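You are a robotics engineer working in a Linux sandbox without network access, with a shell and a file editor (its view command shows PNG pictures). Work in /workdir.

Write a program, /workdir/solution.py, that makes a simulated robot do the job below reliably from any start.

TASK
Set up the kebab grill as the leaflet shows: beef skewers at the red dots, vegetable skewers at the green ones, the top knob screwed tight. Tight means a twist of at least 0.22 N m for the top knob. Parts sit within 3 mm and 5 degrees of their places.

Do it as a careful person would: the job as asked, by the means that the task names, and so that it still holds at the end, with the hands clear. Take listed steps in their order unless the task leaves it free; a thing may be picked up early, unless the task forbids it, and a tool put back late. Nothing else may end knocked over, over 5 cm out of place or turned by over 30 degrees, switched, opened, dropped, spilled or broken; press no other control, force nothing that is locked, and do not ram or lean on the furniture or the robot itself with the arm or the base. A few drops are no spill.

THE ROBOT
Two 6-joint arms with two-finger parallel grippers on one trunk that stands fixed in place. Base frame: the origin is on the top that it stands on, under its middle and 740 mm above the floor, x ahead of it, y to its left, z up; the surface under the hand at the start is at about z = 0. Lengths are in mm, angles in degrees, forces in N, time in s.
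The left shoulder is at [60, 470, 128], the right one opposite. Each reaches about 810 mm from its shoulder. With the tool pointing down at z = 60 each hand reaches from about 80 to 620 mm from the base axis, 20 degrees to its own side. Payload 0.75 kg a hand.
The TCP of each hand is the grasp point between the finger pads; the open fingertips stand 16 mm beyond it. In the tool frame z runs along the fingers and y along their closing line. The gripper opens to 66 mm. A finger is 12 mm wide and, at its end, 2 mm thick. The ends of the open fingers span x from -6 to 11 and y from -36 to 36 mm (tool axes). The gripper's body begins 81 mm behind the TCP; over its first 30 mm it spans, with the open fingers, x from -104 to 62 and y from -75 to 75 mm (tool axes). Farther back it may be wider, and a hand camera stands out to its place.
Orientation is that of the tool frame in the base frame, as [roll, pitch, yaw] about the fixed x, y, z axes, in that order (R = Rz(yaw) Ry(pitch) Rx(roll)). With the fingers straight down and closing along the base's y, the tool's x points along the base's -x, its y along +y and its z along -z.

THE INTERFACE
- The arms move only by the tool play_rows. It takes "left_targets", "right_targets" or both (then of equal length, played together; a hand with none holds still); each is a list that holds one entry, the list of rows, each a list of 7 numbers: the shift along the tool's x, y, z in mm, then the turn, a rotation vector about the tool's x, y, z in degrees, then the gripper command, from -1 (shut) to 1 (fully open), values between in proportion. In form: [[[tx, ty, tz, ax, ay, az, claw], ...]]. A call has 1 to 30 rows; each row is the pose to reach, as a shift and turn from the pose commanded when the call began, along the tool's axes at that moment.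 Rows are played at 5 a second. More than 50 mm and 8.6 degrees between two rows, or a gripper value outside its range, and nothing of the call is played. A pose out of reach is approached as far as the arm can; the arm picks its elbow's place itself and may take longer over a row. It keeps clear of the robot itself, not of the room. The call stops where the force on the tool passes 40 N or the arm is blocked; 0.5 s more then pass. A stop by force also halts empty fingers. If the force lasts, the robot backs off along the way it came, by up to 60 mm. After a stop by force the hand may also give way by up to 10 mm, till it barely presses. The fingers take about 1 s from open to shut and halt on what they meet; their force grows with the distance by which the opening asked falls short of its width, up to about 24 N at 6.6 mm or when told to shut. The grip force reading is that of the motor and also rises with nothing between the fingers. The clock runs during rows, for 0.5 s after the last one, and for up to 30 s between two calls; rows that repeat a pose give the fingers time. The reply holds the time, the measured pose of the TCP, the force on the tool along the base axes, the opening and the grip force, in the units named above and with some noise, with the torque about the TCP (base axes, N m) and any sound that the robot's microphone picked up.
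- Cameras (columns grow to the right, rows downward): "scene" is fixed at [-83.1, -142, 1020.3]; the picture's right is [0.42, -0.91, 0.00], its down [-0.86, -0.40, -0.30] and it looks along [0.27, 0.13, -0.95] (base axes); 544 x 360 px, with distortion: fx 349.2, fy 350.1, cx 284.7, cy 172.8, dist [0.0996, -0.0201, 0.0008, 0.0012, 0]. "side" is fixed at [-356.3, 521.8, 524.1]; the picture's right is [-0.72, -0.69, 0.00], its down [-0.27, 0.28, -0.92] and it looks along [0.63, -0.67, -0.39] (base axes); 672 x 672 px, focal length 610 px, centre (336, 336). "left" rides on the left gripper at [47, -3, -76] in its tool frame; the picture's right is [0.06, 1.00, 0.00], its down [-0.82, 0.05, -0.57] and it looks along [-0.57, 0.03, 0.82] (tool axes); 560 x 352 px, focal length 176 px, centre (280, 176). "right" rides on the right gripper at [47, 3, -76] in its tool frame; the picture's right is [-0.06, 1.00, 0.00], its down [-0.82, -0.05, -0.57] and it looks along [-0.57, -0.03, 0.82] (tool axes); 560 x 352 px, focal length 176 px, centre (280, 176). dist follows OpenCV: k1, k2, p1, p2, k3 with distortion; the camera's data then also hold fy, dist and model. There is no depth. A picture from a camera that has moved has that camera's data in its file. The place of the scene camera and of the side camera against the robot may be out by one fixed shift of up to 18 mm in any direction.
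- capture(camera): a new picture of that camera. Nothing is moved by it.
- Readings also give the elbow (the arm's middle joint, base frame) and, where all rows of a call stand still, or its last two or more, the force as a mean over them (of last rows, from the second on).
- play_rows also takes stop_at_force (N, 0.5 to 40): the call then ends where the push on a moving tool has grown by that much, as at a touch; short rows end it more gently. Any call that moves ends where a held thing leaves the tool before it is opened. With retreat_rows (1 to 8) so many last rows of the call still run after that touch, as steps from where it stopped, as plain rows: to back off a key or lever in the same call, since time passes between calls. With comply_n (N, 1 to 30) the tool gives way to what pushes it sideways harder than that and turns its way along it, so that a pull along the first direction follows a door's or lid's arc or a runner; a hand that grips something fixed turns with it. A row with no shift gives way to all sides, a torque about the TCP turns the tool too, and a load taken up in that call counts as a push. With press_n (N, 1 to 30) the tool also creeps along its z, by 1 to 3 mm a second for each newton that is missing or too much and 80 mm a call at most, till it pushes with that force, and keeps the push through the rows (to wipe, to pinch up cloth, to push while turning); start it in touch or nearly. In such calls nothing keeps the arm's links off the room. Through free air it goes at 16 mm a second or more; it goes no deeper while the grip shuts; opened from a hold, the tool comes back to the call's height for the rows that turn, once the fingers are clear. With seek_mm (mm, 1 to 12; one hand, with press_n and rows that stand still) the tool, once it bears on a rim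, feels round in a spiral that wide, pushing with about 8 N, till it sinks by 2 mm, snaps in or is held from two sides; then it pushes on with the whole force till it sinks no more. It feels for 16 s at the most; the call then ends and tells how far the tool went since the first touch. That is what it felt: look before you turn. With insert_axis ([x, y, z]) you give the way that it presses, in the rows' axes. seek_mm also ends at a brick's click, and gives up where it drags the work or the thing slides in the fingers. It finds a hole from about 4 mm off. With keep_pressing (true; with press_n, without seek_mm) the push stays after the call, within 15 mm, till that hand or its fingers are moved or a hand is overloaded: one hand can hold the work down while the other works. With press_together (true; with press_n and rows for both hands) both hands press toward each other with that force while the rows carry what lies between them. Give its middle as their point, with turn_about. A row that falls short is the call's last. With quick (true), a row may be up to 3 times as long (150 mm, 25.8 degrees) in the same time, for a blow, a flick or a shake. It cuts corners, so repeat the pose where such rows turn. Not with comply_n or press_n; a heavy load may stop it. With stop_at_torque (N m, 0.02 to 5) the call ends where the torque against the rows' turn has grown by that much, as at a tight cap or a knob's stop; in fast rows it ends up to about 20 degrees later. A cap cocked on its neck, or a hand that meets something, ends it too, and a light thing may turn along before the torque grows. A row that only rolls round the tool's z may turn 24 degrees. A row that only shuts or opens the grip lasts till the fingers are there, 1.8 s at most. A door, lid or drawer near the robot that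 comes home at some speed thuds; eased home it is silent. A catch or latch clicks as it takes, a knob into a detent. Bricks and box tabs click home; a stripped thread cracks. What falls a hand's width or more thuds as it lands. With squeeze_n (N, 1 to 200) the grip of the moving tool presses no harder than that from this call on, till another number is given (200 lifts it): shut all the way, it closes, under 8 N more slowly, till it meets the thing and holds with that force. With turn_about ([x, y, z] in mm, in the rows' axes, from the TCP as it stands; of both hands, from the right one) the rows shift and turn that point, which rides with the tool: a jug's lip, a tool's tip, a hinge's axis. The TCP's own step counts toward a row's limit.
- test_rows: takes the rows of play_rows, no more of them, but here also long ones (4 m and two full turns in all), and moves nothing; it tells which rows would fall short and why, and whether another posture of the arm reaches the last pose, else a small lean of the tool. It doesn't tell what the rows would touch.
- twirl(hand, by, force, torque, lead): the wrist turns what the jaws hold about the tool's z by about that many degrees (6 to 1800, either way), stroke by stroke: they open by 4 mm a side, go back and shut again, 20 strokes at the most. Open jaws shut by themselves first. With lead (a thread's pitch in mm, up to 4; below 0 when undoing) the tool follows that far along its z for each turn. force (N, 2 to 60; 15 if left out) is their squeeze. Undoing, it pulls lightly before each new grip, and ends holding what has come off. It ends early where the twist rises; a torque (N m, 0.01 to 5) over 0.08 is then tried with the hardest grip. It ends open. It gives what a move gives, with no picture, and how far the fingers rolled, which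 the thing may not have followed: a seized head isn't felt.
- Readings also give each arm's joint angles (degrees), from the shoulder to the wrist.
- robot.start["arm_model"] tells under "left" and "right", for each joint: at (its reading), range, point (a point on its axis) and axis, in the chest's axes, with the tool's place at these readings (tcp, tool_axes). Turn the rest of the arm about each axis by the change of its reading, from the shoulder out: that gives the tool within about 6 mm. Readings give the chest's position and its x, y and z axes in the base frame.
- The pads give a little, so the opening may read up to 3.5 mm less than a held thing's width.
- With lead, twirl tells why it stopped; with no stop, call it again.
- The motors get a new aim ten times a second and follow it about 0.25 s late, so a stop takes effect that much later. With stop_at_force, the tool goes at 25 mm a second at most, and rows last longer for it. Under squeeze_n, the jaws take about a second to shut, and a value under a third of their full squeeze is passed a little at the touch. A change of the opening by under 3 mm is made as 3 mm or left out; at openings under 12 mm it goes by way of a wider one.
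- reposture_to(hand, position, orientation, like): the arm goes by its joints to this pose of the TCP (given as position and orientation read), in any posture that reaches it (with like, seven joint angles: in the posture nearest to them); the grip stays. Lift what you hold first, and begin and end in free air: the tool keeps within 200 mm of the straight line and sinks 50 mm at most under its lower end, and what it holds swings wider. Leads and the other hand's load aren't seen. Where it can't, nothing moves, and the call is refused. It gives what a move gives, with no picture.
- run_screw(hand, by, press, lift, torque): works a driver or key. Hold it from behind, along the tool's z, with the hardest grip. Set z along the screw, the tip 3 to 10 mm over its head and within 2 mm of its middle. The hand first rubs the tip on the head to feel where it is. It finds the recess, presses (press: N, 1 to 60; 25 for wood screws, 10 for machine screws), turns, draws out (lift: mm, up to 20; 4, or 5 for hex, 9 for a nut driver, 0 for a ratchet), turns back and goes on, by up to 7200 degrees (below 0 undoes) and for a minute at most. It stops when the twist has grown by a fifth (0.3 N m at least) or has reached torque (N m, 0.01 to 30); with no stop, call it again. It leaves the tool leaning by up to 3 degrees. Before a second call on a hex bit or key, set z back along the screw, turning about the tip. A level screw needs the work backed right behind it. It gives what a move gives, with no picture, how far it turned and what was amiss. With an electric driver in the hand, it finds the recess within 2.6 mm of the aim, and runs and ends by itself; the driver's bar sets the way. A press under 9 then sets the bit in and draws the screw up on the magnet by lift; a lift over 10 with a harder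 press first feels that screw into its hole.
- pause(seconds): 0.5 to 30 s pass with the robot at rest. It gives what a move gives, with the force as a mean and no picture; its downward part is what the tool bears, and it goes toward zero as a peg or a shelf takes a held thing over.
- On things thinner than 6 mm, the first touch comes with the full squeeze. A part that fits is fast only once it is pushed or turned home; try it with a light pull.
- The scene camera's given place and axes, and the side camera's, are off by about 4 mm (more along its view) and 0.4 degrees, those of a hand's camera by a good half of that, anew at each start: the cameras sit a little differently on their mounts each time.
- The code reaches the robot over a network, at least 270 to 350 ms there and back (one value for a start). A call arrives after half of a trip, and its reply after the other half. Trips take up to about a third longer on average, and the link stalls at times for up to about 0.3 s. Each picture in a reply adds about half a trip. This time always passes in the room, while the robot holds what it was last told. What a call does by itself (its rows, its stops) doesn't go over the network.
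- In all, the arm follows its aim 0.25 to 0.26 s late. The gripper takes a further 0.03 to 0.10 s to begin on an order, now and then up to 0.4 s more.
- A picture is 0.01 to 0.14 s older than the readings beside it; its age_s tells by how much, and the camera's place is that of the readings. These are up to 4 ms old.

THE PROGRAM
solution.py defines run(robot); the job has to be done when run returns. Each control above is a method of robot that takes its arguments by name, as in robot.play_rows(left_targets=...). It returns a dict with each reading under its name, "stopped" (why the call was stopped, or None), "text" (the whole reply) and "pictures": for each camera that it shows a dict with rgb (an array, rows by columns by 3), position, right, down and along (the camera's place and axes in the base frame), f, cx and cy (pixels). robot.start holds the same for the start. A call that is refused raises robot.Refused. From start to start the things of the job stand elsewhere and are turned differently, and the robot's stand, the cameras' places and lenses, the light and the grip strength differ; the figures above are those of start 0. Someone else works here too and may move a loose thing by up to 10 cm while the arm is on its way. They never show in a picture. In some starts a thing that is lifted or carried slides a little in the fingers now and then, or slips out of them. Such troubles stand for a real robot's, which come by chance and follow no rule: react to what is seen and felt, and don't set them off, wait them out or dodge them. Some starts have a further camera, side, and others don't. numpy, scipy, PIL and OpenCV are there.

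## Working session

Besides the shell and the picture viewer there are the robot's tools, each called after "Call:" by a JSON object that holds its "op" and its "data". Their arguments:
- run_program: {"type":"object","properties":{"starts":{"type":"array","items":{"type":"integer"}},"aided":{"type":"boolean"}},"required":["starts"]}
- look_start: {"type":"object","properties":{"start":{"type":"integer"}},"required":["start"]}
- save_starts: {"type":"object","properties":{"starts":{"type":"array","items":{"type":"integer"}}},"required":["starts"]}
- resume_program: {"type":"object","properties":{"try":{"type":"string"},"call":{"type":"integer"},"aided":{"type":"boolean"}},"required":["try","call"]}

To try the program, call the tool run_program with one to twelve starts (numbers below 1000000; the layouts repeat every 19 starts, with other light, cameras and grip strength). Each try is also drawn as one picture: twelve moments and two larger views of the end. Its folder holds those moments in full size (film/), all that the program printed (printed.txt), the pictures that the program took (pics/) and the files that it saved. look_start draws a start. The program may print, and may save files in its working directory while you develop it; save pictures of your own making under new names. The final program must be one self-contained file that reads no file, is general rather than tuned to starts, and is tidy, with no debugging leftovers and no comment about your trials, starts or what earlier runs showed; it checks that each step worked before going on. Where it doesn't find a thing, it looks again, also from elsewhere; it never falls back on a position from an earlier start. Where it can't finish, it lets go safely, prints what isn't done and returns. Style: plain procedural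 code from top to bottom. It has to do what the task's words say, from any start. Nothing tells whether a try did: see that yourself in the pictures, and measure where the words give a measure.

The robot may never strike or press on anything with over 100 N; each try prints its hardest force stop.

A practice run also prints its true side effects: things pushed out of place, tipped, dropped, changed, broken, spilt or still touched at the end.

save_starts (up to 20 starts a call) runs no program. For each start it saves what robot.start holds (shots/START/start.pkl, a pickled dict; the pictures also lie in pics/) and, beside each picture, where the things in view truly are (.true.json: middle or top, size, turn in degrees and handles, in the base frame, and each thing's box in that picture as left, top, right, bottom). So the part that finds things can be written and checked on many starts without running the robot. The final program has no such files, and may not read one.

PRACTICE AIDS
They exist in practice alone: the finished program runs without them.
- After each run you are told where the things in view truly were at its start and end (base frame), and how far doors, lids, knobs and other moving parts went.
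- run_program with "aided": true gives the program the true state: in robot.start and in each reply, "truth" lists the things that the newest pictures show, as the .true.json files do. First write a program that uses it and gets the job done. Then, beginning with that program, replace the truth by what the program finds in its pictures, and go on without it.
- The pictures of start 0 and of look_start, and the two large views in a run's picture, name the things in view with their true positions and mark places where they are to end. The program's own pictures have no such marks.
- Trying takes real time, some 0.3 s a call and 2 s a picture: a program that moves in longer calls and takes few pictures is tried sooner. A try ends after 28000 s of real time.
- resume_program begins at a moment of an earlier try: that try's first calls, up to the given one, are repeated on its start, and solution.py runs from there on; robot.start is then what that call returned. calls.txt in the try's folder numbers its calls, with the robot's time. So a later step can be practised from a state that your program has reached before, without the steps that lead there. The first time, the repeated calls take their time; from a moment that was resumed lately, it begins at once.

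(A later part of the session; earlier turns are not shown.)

```bash
cd /workdir && for d in runs/023_*; do echo == $d; tail -12 $d/log.txt | cut -c1-170; done | head -120
```

```text
== runs/023_start1005
696 1628s p134 stroke 12 False 0.13 -7.71 [ 1.5 -0.7 -8.5] [-1.1 -5.6  0.2] [ 8. -1. 10.] 32.40
701 1644s p134 stroke 13 False -0.37 -8.23 [ 0.7 -0.4 -8.3] [-3.3 -9.1  0.5] [45.  7. 12.] 30.50
705 1652s p134 play_rows | stopped in row 19 (right hand): the torque grew by the amount asked; the commanded pose is now the measured one | 
705 1657s p134 stroke 14 True 52.74 -8.57 [-0.1 -0.6 -8.2] [0.7 1.8 5. ] [-25.   4. -40.] 30.50
709 1664s p135 knob at 0.60 [-0.6 -0.2 -9.5]
710 1665s p135   twist [10.] [] 46.40
711 1667s p135   twist [9.] [] 46.40
712 1668s p135   twist [2.] [] 46.40
714 1671s p135   twist [36.] [27.] 30.50
715 1672s p135   twist [46.] [37.] 30.50
716 1674s p135   twist [59.] [50.] 30.50
718 1678s p135 CHECKPOINT step
== runs/023_start1008
587 1454s p114   twist [23.] [20.] 30.60
588 1456s p114   twist [33.] [30.] 30.60
589 1458s p114   twist [30.] [27.] 30.60
590 1458s p114 play_rows | stopped in row 3 (left hand): the torque grew by the amount asked; the commanded pose is now the measured one | 
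590 1459s p114 stroke 8 True 27.54 -7.71 [-1.5 -0.5 -7.8] [0.8 0.5 0.7] [ -1.  -3. -36.] 30.60
594 1464s p115 knob at 0.55 [ 0.1 -4.  -5.2]
595 1466s p115   twist [1.] [] 45.50
596 1468s p115   twist [3.] [] 45.50
597 1469s p115   twist [7.] [] 45.50
599 1472s p115   twist [61.] [58.] 30.70
600 1474s p115   twist [72.] [69.] 30.70
602 1478s p115 CHECKPOINT step
== runs/023_start1010
604 1427s p108 play_rows | stopped in row 19 (left hand): the torque grew by the amount asked; the commanded pose is now the measured one | 
604 1432s p108 stroke 17 True 247.16 -7.71 [-0.8 -2.5 -7.3] [ 2.4 -1.7  5.1] [  6.   2. -21.] 32.50
608 1439s p109 knob at 0.64 [-0.6 -1.7 -8.5]
609 1441s p109   twist [1.] [] 46.50
610 1442s p109   twist [5.] [] 46.50
611 1444s p109   twist [3.] [] 46.50
613 1446s p109   twist [21.] [18.] 31.90
614 1448s p109   twist [32.] [29.] 31.90
615 1449s p109   twist [29.] [26.] 31.90
616 1451s p109   twist [41.] [38.] 32.20
617 1452s p109   twist [48.] [45.] 32.20
619 1456s p109 CHECKPOINT step
== runs/023_start1014
593 1433s p109 play_rows | stopped in row 9 (left hand): the torque grew by the amount asked; the commanded pose is now the measured one | 
593 1436s p109 stroke 13 True -105.19 -8.21 [-1.  -0.9 -7. ] [ 1.7 -0.2  4.3] [ 10.  10. -33.] 32.90
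597 1443s p110 knob at 0.61 [ 0.1 -0.1 -7.9]
598 1446s p110   twist [3.] [] 45.90
599 1447s p110   twist [7.] [] 45.90
600 1448s p110   twist [9.] [] 45.90
602 1451s p110   twist [20.] [13.] 30.80
603 1453s p110   twist [32.] [25.] 30.50
604 1454s p110   twist [35.] [28.] 30.50
605 1456s p110   twist [41.] [34.] 30.50
606 1457s p110   twist [44.] [37.] 30.50
608 1462s p110 CHECKPOINT step
== runs/023_start1024
716 1695s p132   twist [5.] [] 45.50
717 1696s p132   twist [9.] [] 45.50
718 1698s p132   twist [5.] [] 45.50
720 1701s p132   twist [4.] [-1.] 31.50
721 1703s p132   twist [13.] [8.] 30.80
722 1704s p132   twist [21.] [16.] 30.70
723 1706s p132   twist [34.] [29.] 30.50
724 1707s p132   twist [30.] [25.] 30.40
725 1708s p132   twist [35.] [30.] 30.40
726 1710s p132   twist [44.] [39.] 30.40
727 1712s p132   twist [50.] [45.] 30.40
729 1716s p132 CHECKPOINT step
== runs/023_start1025
618 1530s p112 play_rows | stopped in row 19 (left hand): the torque grew by the amount asked; the commanded pose is now the measured one | 
618 1536s p112 stroke 10 True -175.52 -7.73 [ 4.3  0.6 -5.9] [ 3.2 -4.6  6.8] [  4.  -2. -39.] 30.40
623 1546s p113 knob at 0.67 [ 1.   0.9 -7.3]
624 1549s p113   twist [2.] [] 46.40
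625 1550s p113   twist [5.] [] 46.40
626 1552s p113   twist [5.] [] 46.40
628 1555s p113   twist [8.] [3.] 31.10
629 1556s p113   twist [23.] [18.] 30.70
630 1558s p113   twist [32.] [27.] 30.40
631 1560s p113   twist [46.] [41.] 30.40
632 1561s p113   twist [43.] [38.] 30.40
634 1566s p113 CHECKPOINT step
== runs/023_start1026
656 1512s p120   twist [3.] [] 45.70
657 1513s p120   twist [3.] [] 45.70
659 1516s p120   twist [4.] [1.] 31.30
660 1518s p120   twist [14.] [11.] 30.70
661 1519s p120   twist [22.] [19.] 30.70
662 1520s p120   twist [28.] [25.] 30.60
663 1522s p120   twist [28.] [25.] 30.60
664 1523s p120   twist [30.] [27.] 30.60
665 1525s p120   twist [35.] [32.] 30.50
666 1526s p120   twist [47.] [44.] 30.60
667 1528s p120   twist [44.] [41.] 30.60
669 1532s p120 CHECKPOINT step
== runs/023_start1027
571 1407s p112 knob at 0.62 [ 1.5  0.5 -6.8]
574 1421s p112 stroke 7 False -189.20 -7.79 [ 3.6  0.  -7.3] [-0.2  0.4  0.3] [32.  4. 13.] 30.80
580 1440s p112 play_rows | stopped in row 15 (left hand): the torque grew by the amount asked; the commanded pose is now the measured one | 
580 1444s p112 stroke 8 True -141.07 -8.49 [ 2.3  1.7 -8.4] [1.1 0.7 4.2] [  1.   6. -34.] 32.80
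585 1455s p113 knob at 0.66 [ 1.4  0.7 -8.3]
586 1457s p113   twist [3.] [] 45.80
587 1459s p113   twist [5.] [] 45.80
588 1460s p113   twist [8.] [] 45.80
590 1463s p113   twist [33.] [28.] 31.20
591 1464s p113   twist [42.] [37.] 31.20
592 1466s p113   twist [48.] [43.] 31.20
594 1470s p113 CHECKPOINT step
== runs/023_start1028
839 1974s p153   twist [3.] [] 46.40
840 1976s p153   twist [3.] [] 46.40
841 1977s p153   twist [4.] [] 46.40
843 1980s p153   twist [19.] [16.] 31.60
844 1981s p153   twist [13.] [10.] 31.30
845 1983s p153   twist [24.] [21.] 30.50
846 1984s p153   twist [24.] [21.] 30.50
847 1986s p153   twist [34.] [31.] 30.50
848 1987s p153   twist [34.] [31.] 30.50
849 1988s p153   twist [43.] [40.] 30.50
850 1990s p153   twist [55.] [52.] 30.50
852 1994s p153 CHECKPOINT step
== runs/023_start317
615 1458s p111   twist [22.] [18.] 32.50
616 1460s p111   twist [22.] [18.] 32.50
```

```bash
cd /workdir && python strip.py solution.py && wc solution.py && sed -n 1,560p solution.py
```

```text
unused function run
2277 lines; longest 149 ; >150: 0
  2277  15518 108485 solution.py
"""Sets up the kebab grill: collar, guard, six cups, beef skewers at the red dots, vegetable skewers at the green ones, star and knob.

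Both arms are first calibrated on hand pictures of the grill's base. Each part is then found by fitting its edges to pictures,
measured again in the fingers, set on by feel and checked where it sits. A part that was moved or has fallen is looked for anew.
"""
import numpy as np
import cv2
from scipy import ndimage
from scipy.optimize import least_squares
from scipy.spatial.transform import Rotation

# ---------------------------------------------------------------- geometry and kinematics

HANDS = ("left", "right")
OTHER = {"left": "right", "right": "left"}
SHOULDER = {"left": np.array([60.0, 470.0, 128.0]), "right": np.array([60.0, -470.0, 128.0])}
UPPER, BEND, FORE, TOOL = 305.85, np.radians(11.227), 300.0, 199.7
JOINT_LOW = np.radians([-168, -85, 27, -168, 14, -170.0])
JOINT_HIGH = np.radians([168, 66, 143, 168, 121, 170.0])
UP = np.array([0.0, 0.0, 1.0])
rad, deg, norm = np.radians, np.degrees, np.linalg.norm


def turn(axis, a):
    """Rotations by the angles a about coordinate axis 0, 1 or 2."""
    a = np.asarray(a, float)
    i, j = (axis + 1) % 3, (axis + 2) % 3
    R = np.zeros(a.shape + (3, 3))
    R[..., axis, axis] = 1
    R[..., i, i] = R[..., j, j] = np.cos(a)
    R[..., j, i] = np.sin(a)
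    R[..., i, j] = -np.sin(a)
    return R


def frame(p=(0, 0, 0), R=np.eye(3)):
    p = np.asarray(p, float)
    T = np.zeros(np.broadcast_shapes(p.shape[:-1], R.shape[:-2]) + (4, 4))
    T[..., :3, :3], T[..., :3, 3], T[..., 3, 3] = R, p, 1
    return T


def inv(T):
    return np.linalg.inv(T)


def apply(T, P):
    return np.asarray(P, float) @ np.swapaxes(T[..., :3, :3], -1, -2) + (T[:3, 3] if T.ndim == 2 else T[:, None, :3, 3])


def rotvec(R):
    return Rotation.from_matrix(R).as_rotvec()


def nudge(x):
    """Frame from a shift and a rotation vector."""
    return frame(x[:3], cv2.Rodrigues(np.array(x[3:6], float))[0])


def wrap(a, period=2 * np.pi):
    return (a + period / 2) % period - period / 2


def unit(v):
    return v / np.maximum(norm(v, axis=-1, keepdims=True), 1e-9)


def polar(r, a, z=0.0):
    return np.stack(np.broadcast_arrays(r * np.cos(a), r * np.sin(a), z), -1).astype(float)


def bearing(v):
    return np.arctan2(v[..., 1], v[..., 0])


def chain(h, q):
    """Elbow and wrist places and the rotations of upper arm, forearm, wrist and tool."""
    q = np.asarray(q, float)
    R1 = turn(2, q[..., 0]) @ turn(1, q[..., 1])
    R2 = R1 @ turn(1, q[..., 2]) @ turn(2, q[..., 3])
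    R3 = R2 @ turn(1, q[..., 4])
    elbow = SHOULDER[h] + UPPER * (R1 @ np.array([np.sin(BEND), 0, np.cos(BEND)]))
    return elbow, elbow + FORE * R2[..., 2], R1, R2, R3, R3 @ turn(2, q[..., 5])


def fk(h, q):
    _, wrist, _, _, _, R = chain(h, q)
    return frame(wrist + TOOL * R[..., 2], R)


def ik(h, T):
    """Elbow-up joint angles for tool poses; out of reach the elbow comes out straight."""
    w = T[..., :3, 3] - TOOL * T[..., :3, 2] - SHOULDER[h]
    c = np.clip(((w * w).sum(-1) - UPPER ** 2 - FORE ** 2) / (2 * UPPER * FORE), -1, 1)
    e = np.arccos(c)
    s = np.arctan2(np.hypot(w[..., 0], w[..., 1]), w[..., 2]) - np.arctan2(FORE * np.sin(e), UPPER + FORE * c)
    M = np.swapaxes(turn(2, bearing(w)) @ turn(1, s + e), -1, -2) @ T[..., :3, :3]
    return np.stack([bearing(w), s - BEND, e + BEND, np.arctan2(M[..., 1, 2], M[..., 0, 2]),
                     np.arccos(np.clip(M[..., 2, 2], -1, 1)), np.arctan2(M[..., 2, 1], -M[..., 2, 0])], -1)


def jacobian(h, q, point=None):
    elbow, wrist, R1, R2, R3, R = chain(h, q)
    point = wrist + TOOL * R[:, 2] if point is None else point
    axes = np.array([UP, R1[:, 1], R1[:, 1], R2[:, 2], R2[:, 1], R3[:, 2]])
    at = np.array([SHOULDER[h], SHOULDER[h], elbow, wrist, wrist, wrist])
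    return np.vstack([np.cross(axes, point - at).T, axes.T])


def tool_axes(azimuth, tilt, roll=0.0):
    """Tool pointing down with its tip swung toward the azimuth; at roll 0 its camera hangs underneath."""
    return turn(2, azimuth) @ turn(1, np.pi - np.asarray(tilt)) @ turn(2, roll)


def read_pose(reply, h):
    return frame(reply[h + "_position"], Rotation.from_euler("xyz", reply[h + "_orientation"], degrees=True).as_matrix())


# ---------------------------------------------------------------- clearance and path planning

arms = {h: {} for h in HANDS}
posts = {}      # name -> upright cylinders as rows of x, y, radius, foot, top
slabs = {}      # name -> (frame, half sizes) of a box
dice = np.random.default_rng(0)

BODY = np.array([[x, y, -86, 16] for x in (-10, 10) for y in np.linspace(-61, 61, 8)]
                + [[53, 0, -82, 11], [35, 0, -86, 6], [24, 0, -97, 9], [-14, 0, -117, 30], [-26, 0, -96, 16],
                   [0, 0, -160, 42], [0, 0, -200, 42], [-55, 0, -124, 16]]
                + [[x, y, z, 19] for x, z in ((-80, -122), (-96, -113)) for y in (-10, 10)], float)
LEVERS = np.array([500, 500, 400, 150, 220, 100.0])


def beware(T=frame(-999 * UP), half=(0, 0, 0)):
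    """Marks a box in which things may stand that haven't been seen yet; without arguments there is none."""
    slabs["unknown"] = T, np.array(half)


def hand_balls(opening):
    """Balls (x, y, z, radius) that fill the fingers and the gripper, in the tool frame."""
    rows = []
    for z in (15, 11, 6, 0, -8, -17, -28, -40, -50, -64):
        grow = min(16 - z, 62) * 24 / 62
        r = 1 + grow / 2
        wide = max((6 + grow if z > -60 else 22) - r, 0)
        rows += [[x, s * (opening / 2 + r), z, r] for x in (-wide, 0, wide) for s in (-1, 1)]
    return np.vstack([rows, BODY])


def arm_balls(h, q, balls):
    """Centres and radii of the balls of the hand and the two links, for rows of joint angles."""
    elbow, wrist, _, _, _, R = chain(h, q)
    hand = apply(frame(wrist + TOOL * R[..., 2], R), balls[:, :3])
    t = np.linspace(0, 1, 8)[None, :-1, None]
    fore = elbow[:, None] + t * (wrist - elbow)[:, None]
    upper = elbow[:, None] + t[:, 1:6] * (SHOULDER[h] - elbow)[:, None]
    return np.concatenate([hand, fore, upper], 1), np.r_[balls[:, 3], 55, 48, 32, 30, 30, 38, 42, np.full(5, 48)]


def arm_posts(h, q=None):
    """The arm without its load, as upright cylinders."""
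    C, radii = arm_balls(h, (arms[h]["q"] if q is None else q)[None], hand_balls(arms[h]["opening"]))
    return np.c_[C[0, :, :2], radii, C[0, :, 2] - radii, C[0, :, 2] + radii]


def gap_to_posts(C, radii, rows):
    dr = np.hypot(C[..., 0, None] - rows[:, 0], C[..., 1, None] - rows[:, 1]) - rows[:, 2]
    dz = np.maximum(rows[:, 3] - C[..., 2, None], C[..., 2, None] - rows[:, 4])
    d = np.hypot(np.maximum(dr, 0), np.maximum(dz, 0)) + np.minimum(np.maximum(dr, dz), 0)
    return (d.min(-1) - radii).min(-1)


def joint_room(h, q):
    """How many degrees the joints are from the ends of their ranges, and the wrist from the waist's axis."""
    read = q - arms[h]["offset"]
    out = UPPER * np.sin(q[..., 1] + BEND) + FORE * np.sin(q[..., 1] + q[..., 2])
    return np.minimum(deg(np.minimum(read - JOINT_LOW, JOINT_HIGH - read).min(-1)), (out - 65) / 5)


def clearance(h, q, balls=None, skip=(), give=0.0):
    """Least gap between the arm with its load and all else, for rows of joint angles; -99 outside the joints' ranges."""
    q = np.atleast_2d(q)
    if len(q) > 120:
        return np.concatenate([clearance(h, some, balls, skip, give) for some in np.array_split(q, 1 + len(q) // 120)])
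    gap = np.full(len(q), -99.0)
    ok = joint_room(h, q) >= -give
    if not ok.any():
        return gap
    if balls is None:
        balls = np.vstack([hand_balls(arms[h]["opening"]), arms[h]["load"]])
    C, radii = arm_balls(h, q[ok], balls)
    C = C.astype(np.float32)
    n = len(balls)
    least = (C[..., 2] - radii).min(1)
    rows = np.array([r for name, group in posts.items() if name not in skip for r in group], np.float32)
    least = np.minimum(least, gap_to_posts(C, radii, rows))
    least = np.minimum(least, gap_to_posts(C[:, :n], radii[:n], np.array(
        [[*SHOULDER[h][:2], 108, 0, 20], [*SHOULDER[h][:2], 70, 0, 175]], np.float32)))
    for name, (T, half) in slabs.items():
        if name not in skip:
            d = np.abs((C - T[:3, 3].astype(np.float32)) @ T[:3, :3].astype(np.float32)) - half
            least = np.minimum(least, (norm(np.maximum(d, 0), axis=-1) + np.minimum(d.max(-1), 0) - radii).min(1))
    big = np.flatnonzero(radii[:n] > 8)
    own = norm(C[:, big, None] - C[:, None, [n + 1, n + 2, n + 3, n + 4, n + 7, n + 8, n + 9, n + 10]], axis=-1)
    least = np.minimum(least, 5 * (own - radii[big, None] - 30).min((1, 2)))
    mate = OTHER[h]
    if mate not in skip:
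        D, sizes = arm_balls(mate, arms[mate]["q"][None], np.vstack([hand_balls(arms[mate]["opening"]), arms[mate]["load"]]))
        D, sizes = D[0, sizes > 4].astype(np.float32), sizes[sizes > 4]
        square = (C * C).sum(-1)[..., None] + (D * D).sum(-1) - 2 * C @ D.T
        least = np.minimum(least, ((np.sqrt(np.maximum(square, 0)) - sizes).min(-1) - radii).min(1) - 15)
    gap[ok] = least
    return gap


def find_path(h, start, goal, joints_of, weights, low, high, margin=20.0):
    """Joint angles along a clear path between two configurations, or None."""
    ends = np.array([start, goal])
    give = max(0.1 - joint_room(h, joints_of(ends)[0]), 0)
    slack = np.minimum(clearance(h, joints_of(ends), give=give), margin) - 1.5
    if slack[1] < -20:
        return None

    def between(a, b, step=12.0):
        return np.linspace(a, b, int(norm((b - a) * weights) / step) + 2)

    def clear(a, b, ease=1.0):
        c = between(a, b)
        q = joints_of(c)
        if np.abs(np.diff(q, axis=0)).max() > 0.5:
            return False
        need = np.minimum((slack + 0.15 * norm((c[:, None] - ends) * weights, axis=-1)).min(1), ease * margin)
        return all((clearance(h, q[k::4], give=give) >= need[k::4]).all() for k in (2, 0, 1, 3) if k < len(q))

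    route = [start, goal] if clear(start, goal) else None
    trees = [[(start, -1)], [(goal, -1)]]
    for n in range(0 if route else 800):
        tree, mate, ease = trees[n % 2], trees[1 - n % 2], np.clip(1.15 - n / 1000, 0.65, 1)
        aim = dice.uniform(low, high)
        if n % 3:
            aim = np.clip(ends[0] + dice.uniform() * (ends[1] - ends[0]) + dice.normal(0, 130, len(aim)) / weights, low, high)
        i = int(np.argmin([norm((c - aim) * weights) for c, _ in tree]))
        aim = tree[i][0] + (aim - tree[i][0]) * min(1, dice.uniform(50, 220) / norm((aim - tree[i][0]) * weights))
        if not clear(tree[i][0], aim, ease):
            continue
        tree.append((aim, i))
        j = int(np.argmin([norm((c - aim) * weights) for c, _ in mate]))
        if clear(aim, mate[j][0], ease):
            halves = []
            for t, k in ((tree, len(tree) - 1), (mate, j)):
                halves.append([])
                while k >= 0:
                    halves[-1].append(t[k][0])
                    k = t[k][1]
            route = halves[n % 2][::-1] + halves[1 - n % 2]
            break
    if route is None:
        return None
    for _ in range(30 if len(route) > 2 else 0):
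        i, j = sorted(dice.choice(len(route) - 1, 2, replace=False))
        a = route[i] + dice.uniform() * (route[i + 1] - route[i])
        b = route[j] + dice.uniform() * (route[j + 1] - route[j])
        if clear(a, b):
            route = route[:i + 1] + [a, b] + route[j + 1:]
    return joints_of(np.vstack([start] + [between(a, b, 5.0)[1:] for a, b in zip(route, route[1:])]))


def free_path(h, q, margin=20.0):
    return find_path(h, arms[h]["q"], q, lambda c: c, LEVERS, JOINT_LOW, JOINT_HIGH, margin)


def level_path(h, T, margin=20.0):
    """A path on which the tool turns about the vertical alone, so that its load stays upright."""
    now = fk(h, arms[h]["q"])
    spin = T[:3, :3] @ now[:3, :3].T
    angle = np.arctan2(spin[1, 0] - spin[0, 1], spin[0, 0] + spin[1, 1])
    lean = rotvec(turn(2, -angle) @ spin)
    for total in (angle, angle - np.sign(angle) * 2 * np.pi):
        start, goal = np.r_[now[:3, 3], 0, 0], np.r_[T[:3, 3], total, 1]

        def joints_of(c):
            return ik(h, frame(c[:, :3], turn(2, c[:, 3]) @ Rotation.from_rotvec(c[:, 4:] * lean).as_matrix() @ now[:3, :3]))

        low = np.r_[np.minimum(start, goal)[:3] - [200, 200, 20], min(total, 0) - 1, 0]
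        high = np.r_[np.maximum(start, goal)[:3] + [200, 200, 220], max(total, 0) + 1, 1]
        path = find_path(h, start, goal, joints_of, np.array([1, 1, 1, 170, 1 + 200 * norm(lean)]), low, high, margin)
        if path is not None:
            return path
    return None


# ---------------------------------------------------------------- pictures and edge fitting

RED, LIGHT, COOL = np.array([1.0, -1, 0]), np.array([0.3, 0.4, 0.3]), np.array([-1.0, 0, 1])


def make_view(picture):
    u, _, vt = np.linalg.svd(np.array([picture["right"], picture["down"], picture["along"]], float).T)
    rgb = np.asarray(picture["rgb"], np.float32)
    return {"rgb": rgb, "T": frame(picture["position"], u @ vt), "dist": picture.get("dist"),
            "f": np.array([picture["f"], picture.get("fy", picture["f"])]),
            "c": np.array([picture["cx"], picture["cy"]]) - 0.5, "open": np.ones(rgb.shape[:2], np.float32)}


def project(view, P, T=None):
    T = view["T"] if T is None else T
    C = (np.asarray(P, float) - T[:3, 3]) @ T[:3, :3]
    n = np.clip(C[..., :2] / np.maximum(C[..., 2:], 1e-3), -30, 30)
    if view["dist"] is not None:
        k1, k2, p1, p2, k3 = view["dist"]
        x, y = n[..., 0], n[..., 1]
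        r = np.minimum(x * x + y * y, 1.9)
        g = 1 + r * (k1 + r * (k2 + r * k3))
        n = np.stack([x * g + 2 * p1 * x * y + p2 * (r + 2 * x * x), y * g + p1 * (r + 2 * y * y) + 2 * p2 * x * y], -1)
    return n * view["f"] + view["c"]


def sample(image, uv):
    flat = uv.reshape(-1, 2).astype(np.float32)
    padded = np.concatenate([flat, np.zeros((1024 - len(flat) % 1024, 2), np.float32)]).reshape(-1, 1024, 2)
    values = cv2.remap(image, padded, None, cv2.INTER_LINEAR, borderMode=cv2.BORDER_CONSTANT)
    return values.reshape((-1,) + image.shape[2:])[:len(flat)].reshape(uv.shape[:-1] + image.shape[2:])


def cover(view, P, grow=2, T=None):
    """Marks what lies behind the convex hull of the points as unseen."""
    hull = cv2.convexHull(np.round(project(view, P, T)).astype(np.int32))
    cv2.fillConvexPoly(view["open"], hull, 0)
    cv2.polylines(view["open"], [hull], True, 0, 2 * grow + 1)


def cover_fingers(view, mount, opening):
    for s in (-1, 1):
        rings = [[[x, s * (opening / 2 + y), z] for x in (-w, w) for y in (0, t)]
                 for z, w, t in ((16, 6, 2), (-46, 30, 26), (-66, 22, 26))]
        cover(view, rings[0] + rings[1], 4, mount)
        cover(view, rings[1] + rings[2], 8, mount)


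def unblocked(eye, P, rows):
    """Whether the sight lines to the points miss the upright cylinders."""
    rows = np.asarray(rows, float).reshape(-1, 5)
    d, o = (P - eye)[:, None], eye[:2] - rows[:, :2]
    a, b = (d[..., :2] ** 2).sum(-1) + 1e-9, (d[..., :2] * o).sum(-1)
    square = b * b - a * ((o * o).sum(-1) - rows[:, 2] ** 2)
    root, dz = np.sqrt(np.maximum(square, 0)), np.where(np.abs(d[..., 2]) < 1e-6, 1e-6, d[..., 2])
    t0, t1 = (rows[:, 3] - eye[2]) / dz, (rows[:, 4] - eye[2]) / dz
    enter = np.maximum(np.maximum((-b - root) / a, np.minimum(t0, t1)), 0)
    leave = np.minimum(np.minimum((-b + root) / a, np.maximum(t0, t1)), 1)
    return ~((square > 0) & ((leave - enter) * norm(d, axis=-1) > 1.5)).any(1)


def ring(r, z, n, colour=None, at=(0, 0), side=0, eye=None):
    """Edge points of a level circle as rows of place, tangent, outward direction and the colour that falls outward."""
    a = (np.arange(n) + 0.5) * 2 * np.pi / n
    rows = np.hstack([polar(r, a, z) + [at[0], at[1], 0], polar(1, a + np.pi / 2), polar(1, a),
                      np.tile(np.zeros(3) if colour is None else colour, (n, 1))])
    return rows[side * ((eye - rows[:, :3]) * rows[:, 6:9]).sum(1) > 0] if side else rows


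def flanks(r, z0, z1, n, eye, colour=None, at=(0, 0)):
    """Edge points on the two outlines of an upright cylinder, as seen from the eye."""
    d = eye[:2] - at
    n = n if norm(d) > 1.1 * r else 0
    a = np.repeat(bearing(d) + np.array([-1, 1]) * np.arccos(min(r / norm(d), 1)), n)
    return np.hstack([polar(r, a, np.tile(np.linspace(z0, z1, n), 2)) + [at[0], at[1], 0], np.tile(UP, (2 * n, 1)), polar(1, a),
                      np.tile(np.zeros(3) if colour is None else colour, (2 * n, 1))])


def edge_profiles(view, T, edges, reach):
    """Picture places, outward normals and edge strength along these normals; T is the camera in the edges' frame."""
    uv, ahead, outside = project(view, edges[:, :3] + 0.2 * np.stack([0 * edges[:, :3], edges[:, 3:6], edges[:, 6:9]]), T)
    along = unit(ahead - uv)
    normal = along[:, ::-1] * [1, -1]
    normal *= np.where(((outside - uv) * normal).sum(1) < 0, -1, 1)[:, None]
    steps = np.arange(-reach - 1, reach + 1.1, 0.5)
    line = uv[:, None] + steps[:, None] * normal[:, None]
    profile = sum(sample(view["rgb"], line + k * along[:, None]) for k in (-0.8, 0, 0.8)) / 3
    fall = profile[:, :-2] - profile[:, 2:]
    strength = np.where(edges[:, 9:].any(1)[:, None], (fall * edges[:, None, 9:]).sum(-1), norm(fall, axis=-1) / 1.7)
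    return uv, normal, strength * (ndimage.minimum_filter1d(sample(view["open"], line), 5)[:, 1:-1] > 0.99)


def find_edges(view, T, edges, reach, least=3.0):
    """The edges that were found, where they are in the picture, their normals and weights."""
    uv, normal, strength = edge_profiles(view, T, edges, reach)
    steps = np.arange(-reach - 0.5, reach + 0.6, 0.5)
    mid, low, high = strength[:, 1:-1], strength[:, :-2], strength[:, 2:]
    peaks = np.where((mid >= low) & (mid > high) & (low != 0) & (high != 0), mid, 0)
    k = np.argmax(peaks * np.exp(-0.5 * (steps[1:-1] / (0.7 * reach)) ** 2), 1)
    i = np.arange(len(k))
    offset = steps[1:-1][k] + 0.25 * (low - high)[i, k] / np.minimum((low + high - 2 * mid)[i, k], -1e-6)
    good = peaks[i, k] > least
    return edges[good], (uv + offset[:, None] * normal)[good], normal[good], np.minimum(peaks[i, k] / (4 * least), 1)[good]


def fit(shots, x0, spread, reaches=(3, 2, 1.5, 1.5), noise=0.35):
    """Fits x so that model edges meet those of the pictures.

    A shot is a view, a function of x that gives the camera in the model's frame, and a function of that camera
    that gives the edges. Returns x, its information matrix, the share of the edges in view that agree, and how many are in view."""
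    x, spread = np.array(x0, float), np.array(spread, float)
    for reach in reaches:
        found, total = [], 0
        for view, camera, model in shots:
            edges = model(camera(x))
            edges = edges[sample(view["open"], project(view, edges[:, :3], camera(x))) > 0.99]
            total += len(edges)
            if len(edges):
                found.append((view, camera) + find_edges(view, camera(x), edges, reach))
        if sum(len(f[2]) for f in found) < 6:
            return x, np.zeros((len(x), len(x))), 0.0, total
        weight = np.concatenate([f[5] for f in found])

        def miss(x):
            return np.concatenate([((project(v, e[:, :3], camera(x)) - uv) * n).sum(1) for v, camera, e, uv, n, _ in found])

        r = miss(x)
        J = np.stack([(miss(x + step) - r) * 100 for step in np.diag(spread / 100)], 1)
        u = np.zeros(len(x))
        for _ in range(6):
            w = weight / (1 + ((r + J @ u) / (0.3 * reach)) ** 2) ** 2 / noise ** 2
            H = (J.T * w) @ J
            u = -np.linalg.solve(H + np.eye(len(x)), J.T @ (w * r) + (x - x0) / spread)
        x = x + u * spread
    return x, H / np.outer(spread, spread), (np.abs(miss(x)) < 0.7).sum() / total, total


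def best_shift(view, T, edges, reach):
    """The shift of the picture, in pixels, at which it shows most of the edges, and how well it shows them."""
    edges = edges[sample(view["open"], project(view, edges[:, :3], T)) > 0.99]
    if len(edges) < 6:
        return np.zeros(2), 0.0
    uv, normal, _ = edge_profiles(view, T, edges, 0)
    smooth = cv2.GaussianBlur(view["rgb"], (0, 0), 1.2)
    slope = np.stack([cv2.Sobel(smooth, -1, 1, 0), cv2.Sobel(smooth, -1, 0, 1)], -1) / -8
    slope = np.pad(slope * view["open"][..., None, None], ((reach, reach), (reach, reach), (0, 0), (0, 0)))
    score = np.zeros((2 * reach + 1, 2 * reach + 1))
    for (u, v), n, colour in zip(np.round(uv).astype(int), normal, edges[:, 9:]):
        fall = slope[v:v + 2 * reach + 1, u:u + 2 * reach + 1] @ n
        s = np.maximum(fall @ colour, 0) if colour.any() else norm(fall, axis=-1) / 1.7
        score += s / (s + 6)
    return np.array(np.unravel_index(np.argmax(score), score.shape))[::-1] - reach, score.max() / len(edges)


def swing(view, T, point, shift):
    """The small turn of the camera that moves the point by that shift in the picture."""
    uv = project(view, point, T)
    a, b = (unit(np.r_[(p - view["c"]) / view["f"], 1]) for p in (uv, uv + shift))
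    return np.cross(b, a)
# ---------------------------------------------------------------- moving

bot = {}
FULL, NOTHING = 66.0, np.zeros((0, 4))
PARK = {"left": rad([10, -45, 105, 0, 95, 0]), "right": rad([-10, -45, 105, 0, 95, 0])}
GIVE = rad([0, 0.18, 0.19, 0.85, 0.55, 0])
STICK = rad([0.25, 0.22, 0.42, 0.15, 0.08, 0.25])


def trouble(why):
    raise RuntimeError(why)


def note_reply(reply):
    bot["reply"] = reply
    for h, arm in arms.items():
        arm["q"] = ik(h, read_pose(reply, h)) + arm["offset"]
        arm["T"] = fk(h, arm["q"])
        arm["opening"] = reply[h + "_opening"]


def call(name, **arguments):
    try:
        reply = getattr(bot["robot"], name)(**arguments)
    except bot["robot"].Refused as why:
        trouble("a call was refused: %s" % why)
    note_reply(reply)
    return reply


def weight_torques(h, q):
    elbow, wrist, _, _, _, R = chain(h, q)
    masses = ((0.8, 0.35 * SHOULDER[h] + 0.65 * elbow, 2), (0.32, 0.67 * elbow + 0.33 * wrist, 3),
              (0.41, 0.15 * elbow + 0.85 * wrist, 4), (0.67, wrist + 98 * R[:, 2] - 8 * R[:, 0], 6))
    return sum(-0.00981 * m * jacobian(h, q, p)[2] * (np.arange(6) < n) for m, p, n in masses)


def motor_aim(h, q):
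    """What the motors must be told for the joints to get to q, against sag and friction."""
    arm = arms[h]
    arm["way"] = np.clip(arm["way"] + (q - arm["goal"]) / rad(0.12), -1, 1)
    arm["goal"] = q
    load = weight_torques(h, q)
    return q - arm["offset"] - GIVE * load + arm["way"] * (STICK + [0, rad(0.065) * abs(load[1]), 0, 0, 0, 0]) + arm["trim"]


def play(h, qs, opening=None, **options):
    """Plays joint angles as rows; the grip goes to the opening, or stays. True if a stop that was asked for ended it."""
    arm = arms[h]
    arm["grip"] = arm["grip"] if opening is None else float(np.clip(2 * opening / FULL - 1, -1, 1))
    poses = fk(h, np.array([motor_aim(h, q) for q in qs]))
    steps = inv(arm["told"]) @ poses
    rows = np.c_[steps[:, :3, 3], deg(rotvec(steps[:, :3, :3])), np.full(len(steps), arm["grip"])]
    reply = call("play_rows", **{h + "_targets": [rows.tolist()]}, **options)
    arm["told"] = poses[-1]
    if reply["stopped"]:
        forget_aim(h)
        if not options or "left the tool" in reply["stopped"]:
            trouble("a move was " + reply["stopped"])
    return bool(reply["stopped"])


def forget_aim(h):
    """After a stop the motors' aim is known only roughly."""
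    arm = arms[h]
    arm.update(goal=arm["q"], way=np.zeros(6), trim=np.zeros(6), sure=False)
    arm["told"] = fk(h, motor_aim(h, arm["q"]))


def renew_aim(h):
    """Gives the motors a known aim where the arm stands, which must be in free air."""
    forget_aim(h)
    T = arms[h]["told"]
    call("reposture_to", hand=h, position=T[:3, 3].tolist(),
         orientation=Rotation.from_matrix(T[:3, :3]).as_euler("xyz", degrees=True).tolist())
    arms[h]["sure"] = True


def follow(h, path, pace=1.0, **options):
    """Moves along rows of joint angles, with soft starts and stops."""
    T = fk(h, path)
    cost = np.maximum.reduce([norm(np.diff(T[:, :3, 3], axis=0), axis=1) / 33, np.abs(np.diff(path, axis=0)).max(1) / rad(8),
                              norm(rotvec(np.swapaxes(T[:-1, :3, :3], 1, 2) @ T[1:, :3, :3]), axis=1) / rad(6.2)])
    s = np.r_[0, np.cumsum(cost / pace + 1e-9)]
    calls = int(np.ceil(s[-1] / 25))
    for i in range(calls):
        length = s[-1] / calls
        n = int(np.ceil(length)) + (2 if length > 1.5 else 0)
        w = np.minimum(np.minimum(np.arange(n), np.arange(n)[::-1]) + 1, 3)
        t = (i + np.cumsum(w) / w.sum()) * length
        if play(h, np.stack([np.interp(t, s, path[:, j]) for j in range(6)], 1), **options):
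            return True
    return False


def line(h, A, B, step=4.0):
    """Joint angles along the straight way between two tool poses."""
    spin = rotvec(B[:3, :3] @ A[:3, :3].T)
    t = np.linspace(0, 1, int(max(norm(B[:3, 3] - A[:3, 3]), 150 * norm(spin)) / step) + 2)[:, None]
    return ik(h, frame(A[:3, 3] + t * (B[:3, 3] - A[:3, 3]), Rotation.from_rotvec(t * spin).as_matrix() @ A[:3, :3]))


def glide(h, T, pace=0.4):
    follow(h, line(h, fk(h, arms[h]["goal"]), T), pace)


def raised(T, dz):
    return frame([0, 0, dz]) @ T


def miss_at(h, point):
```

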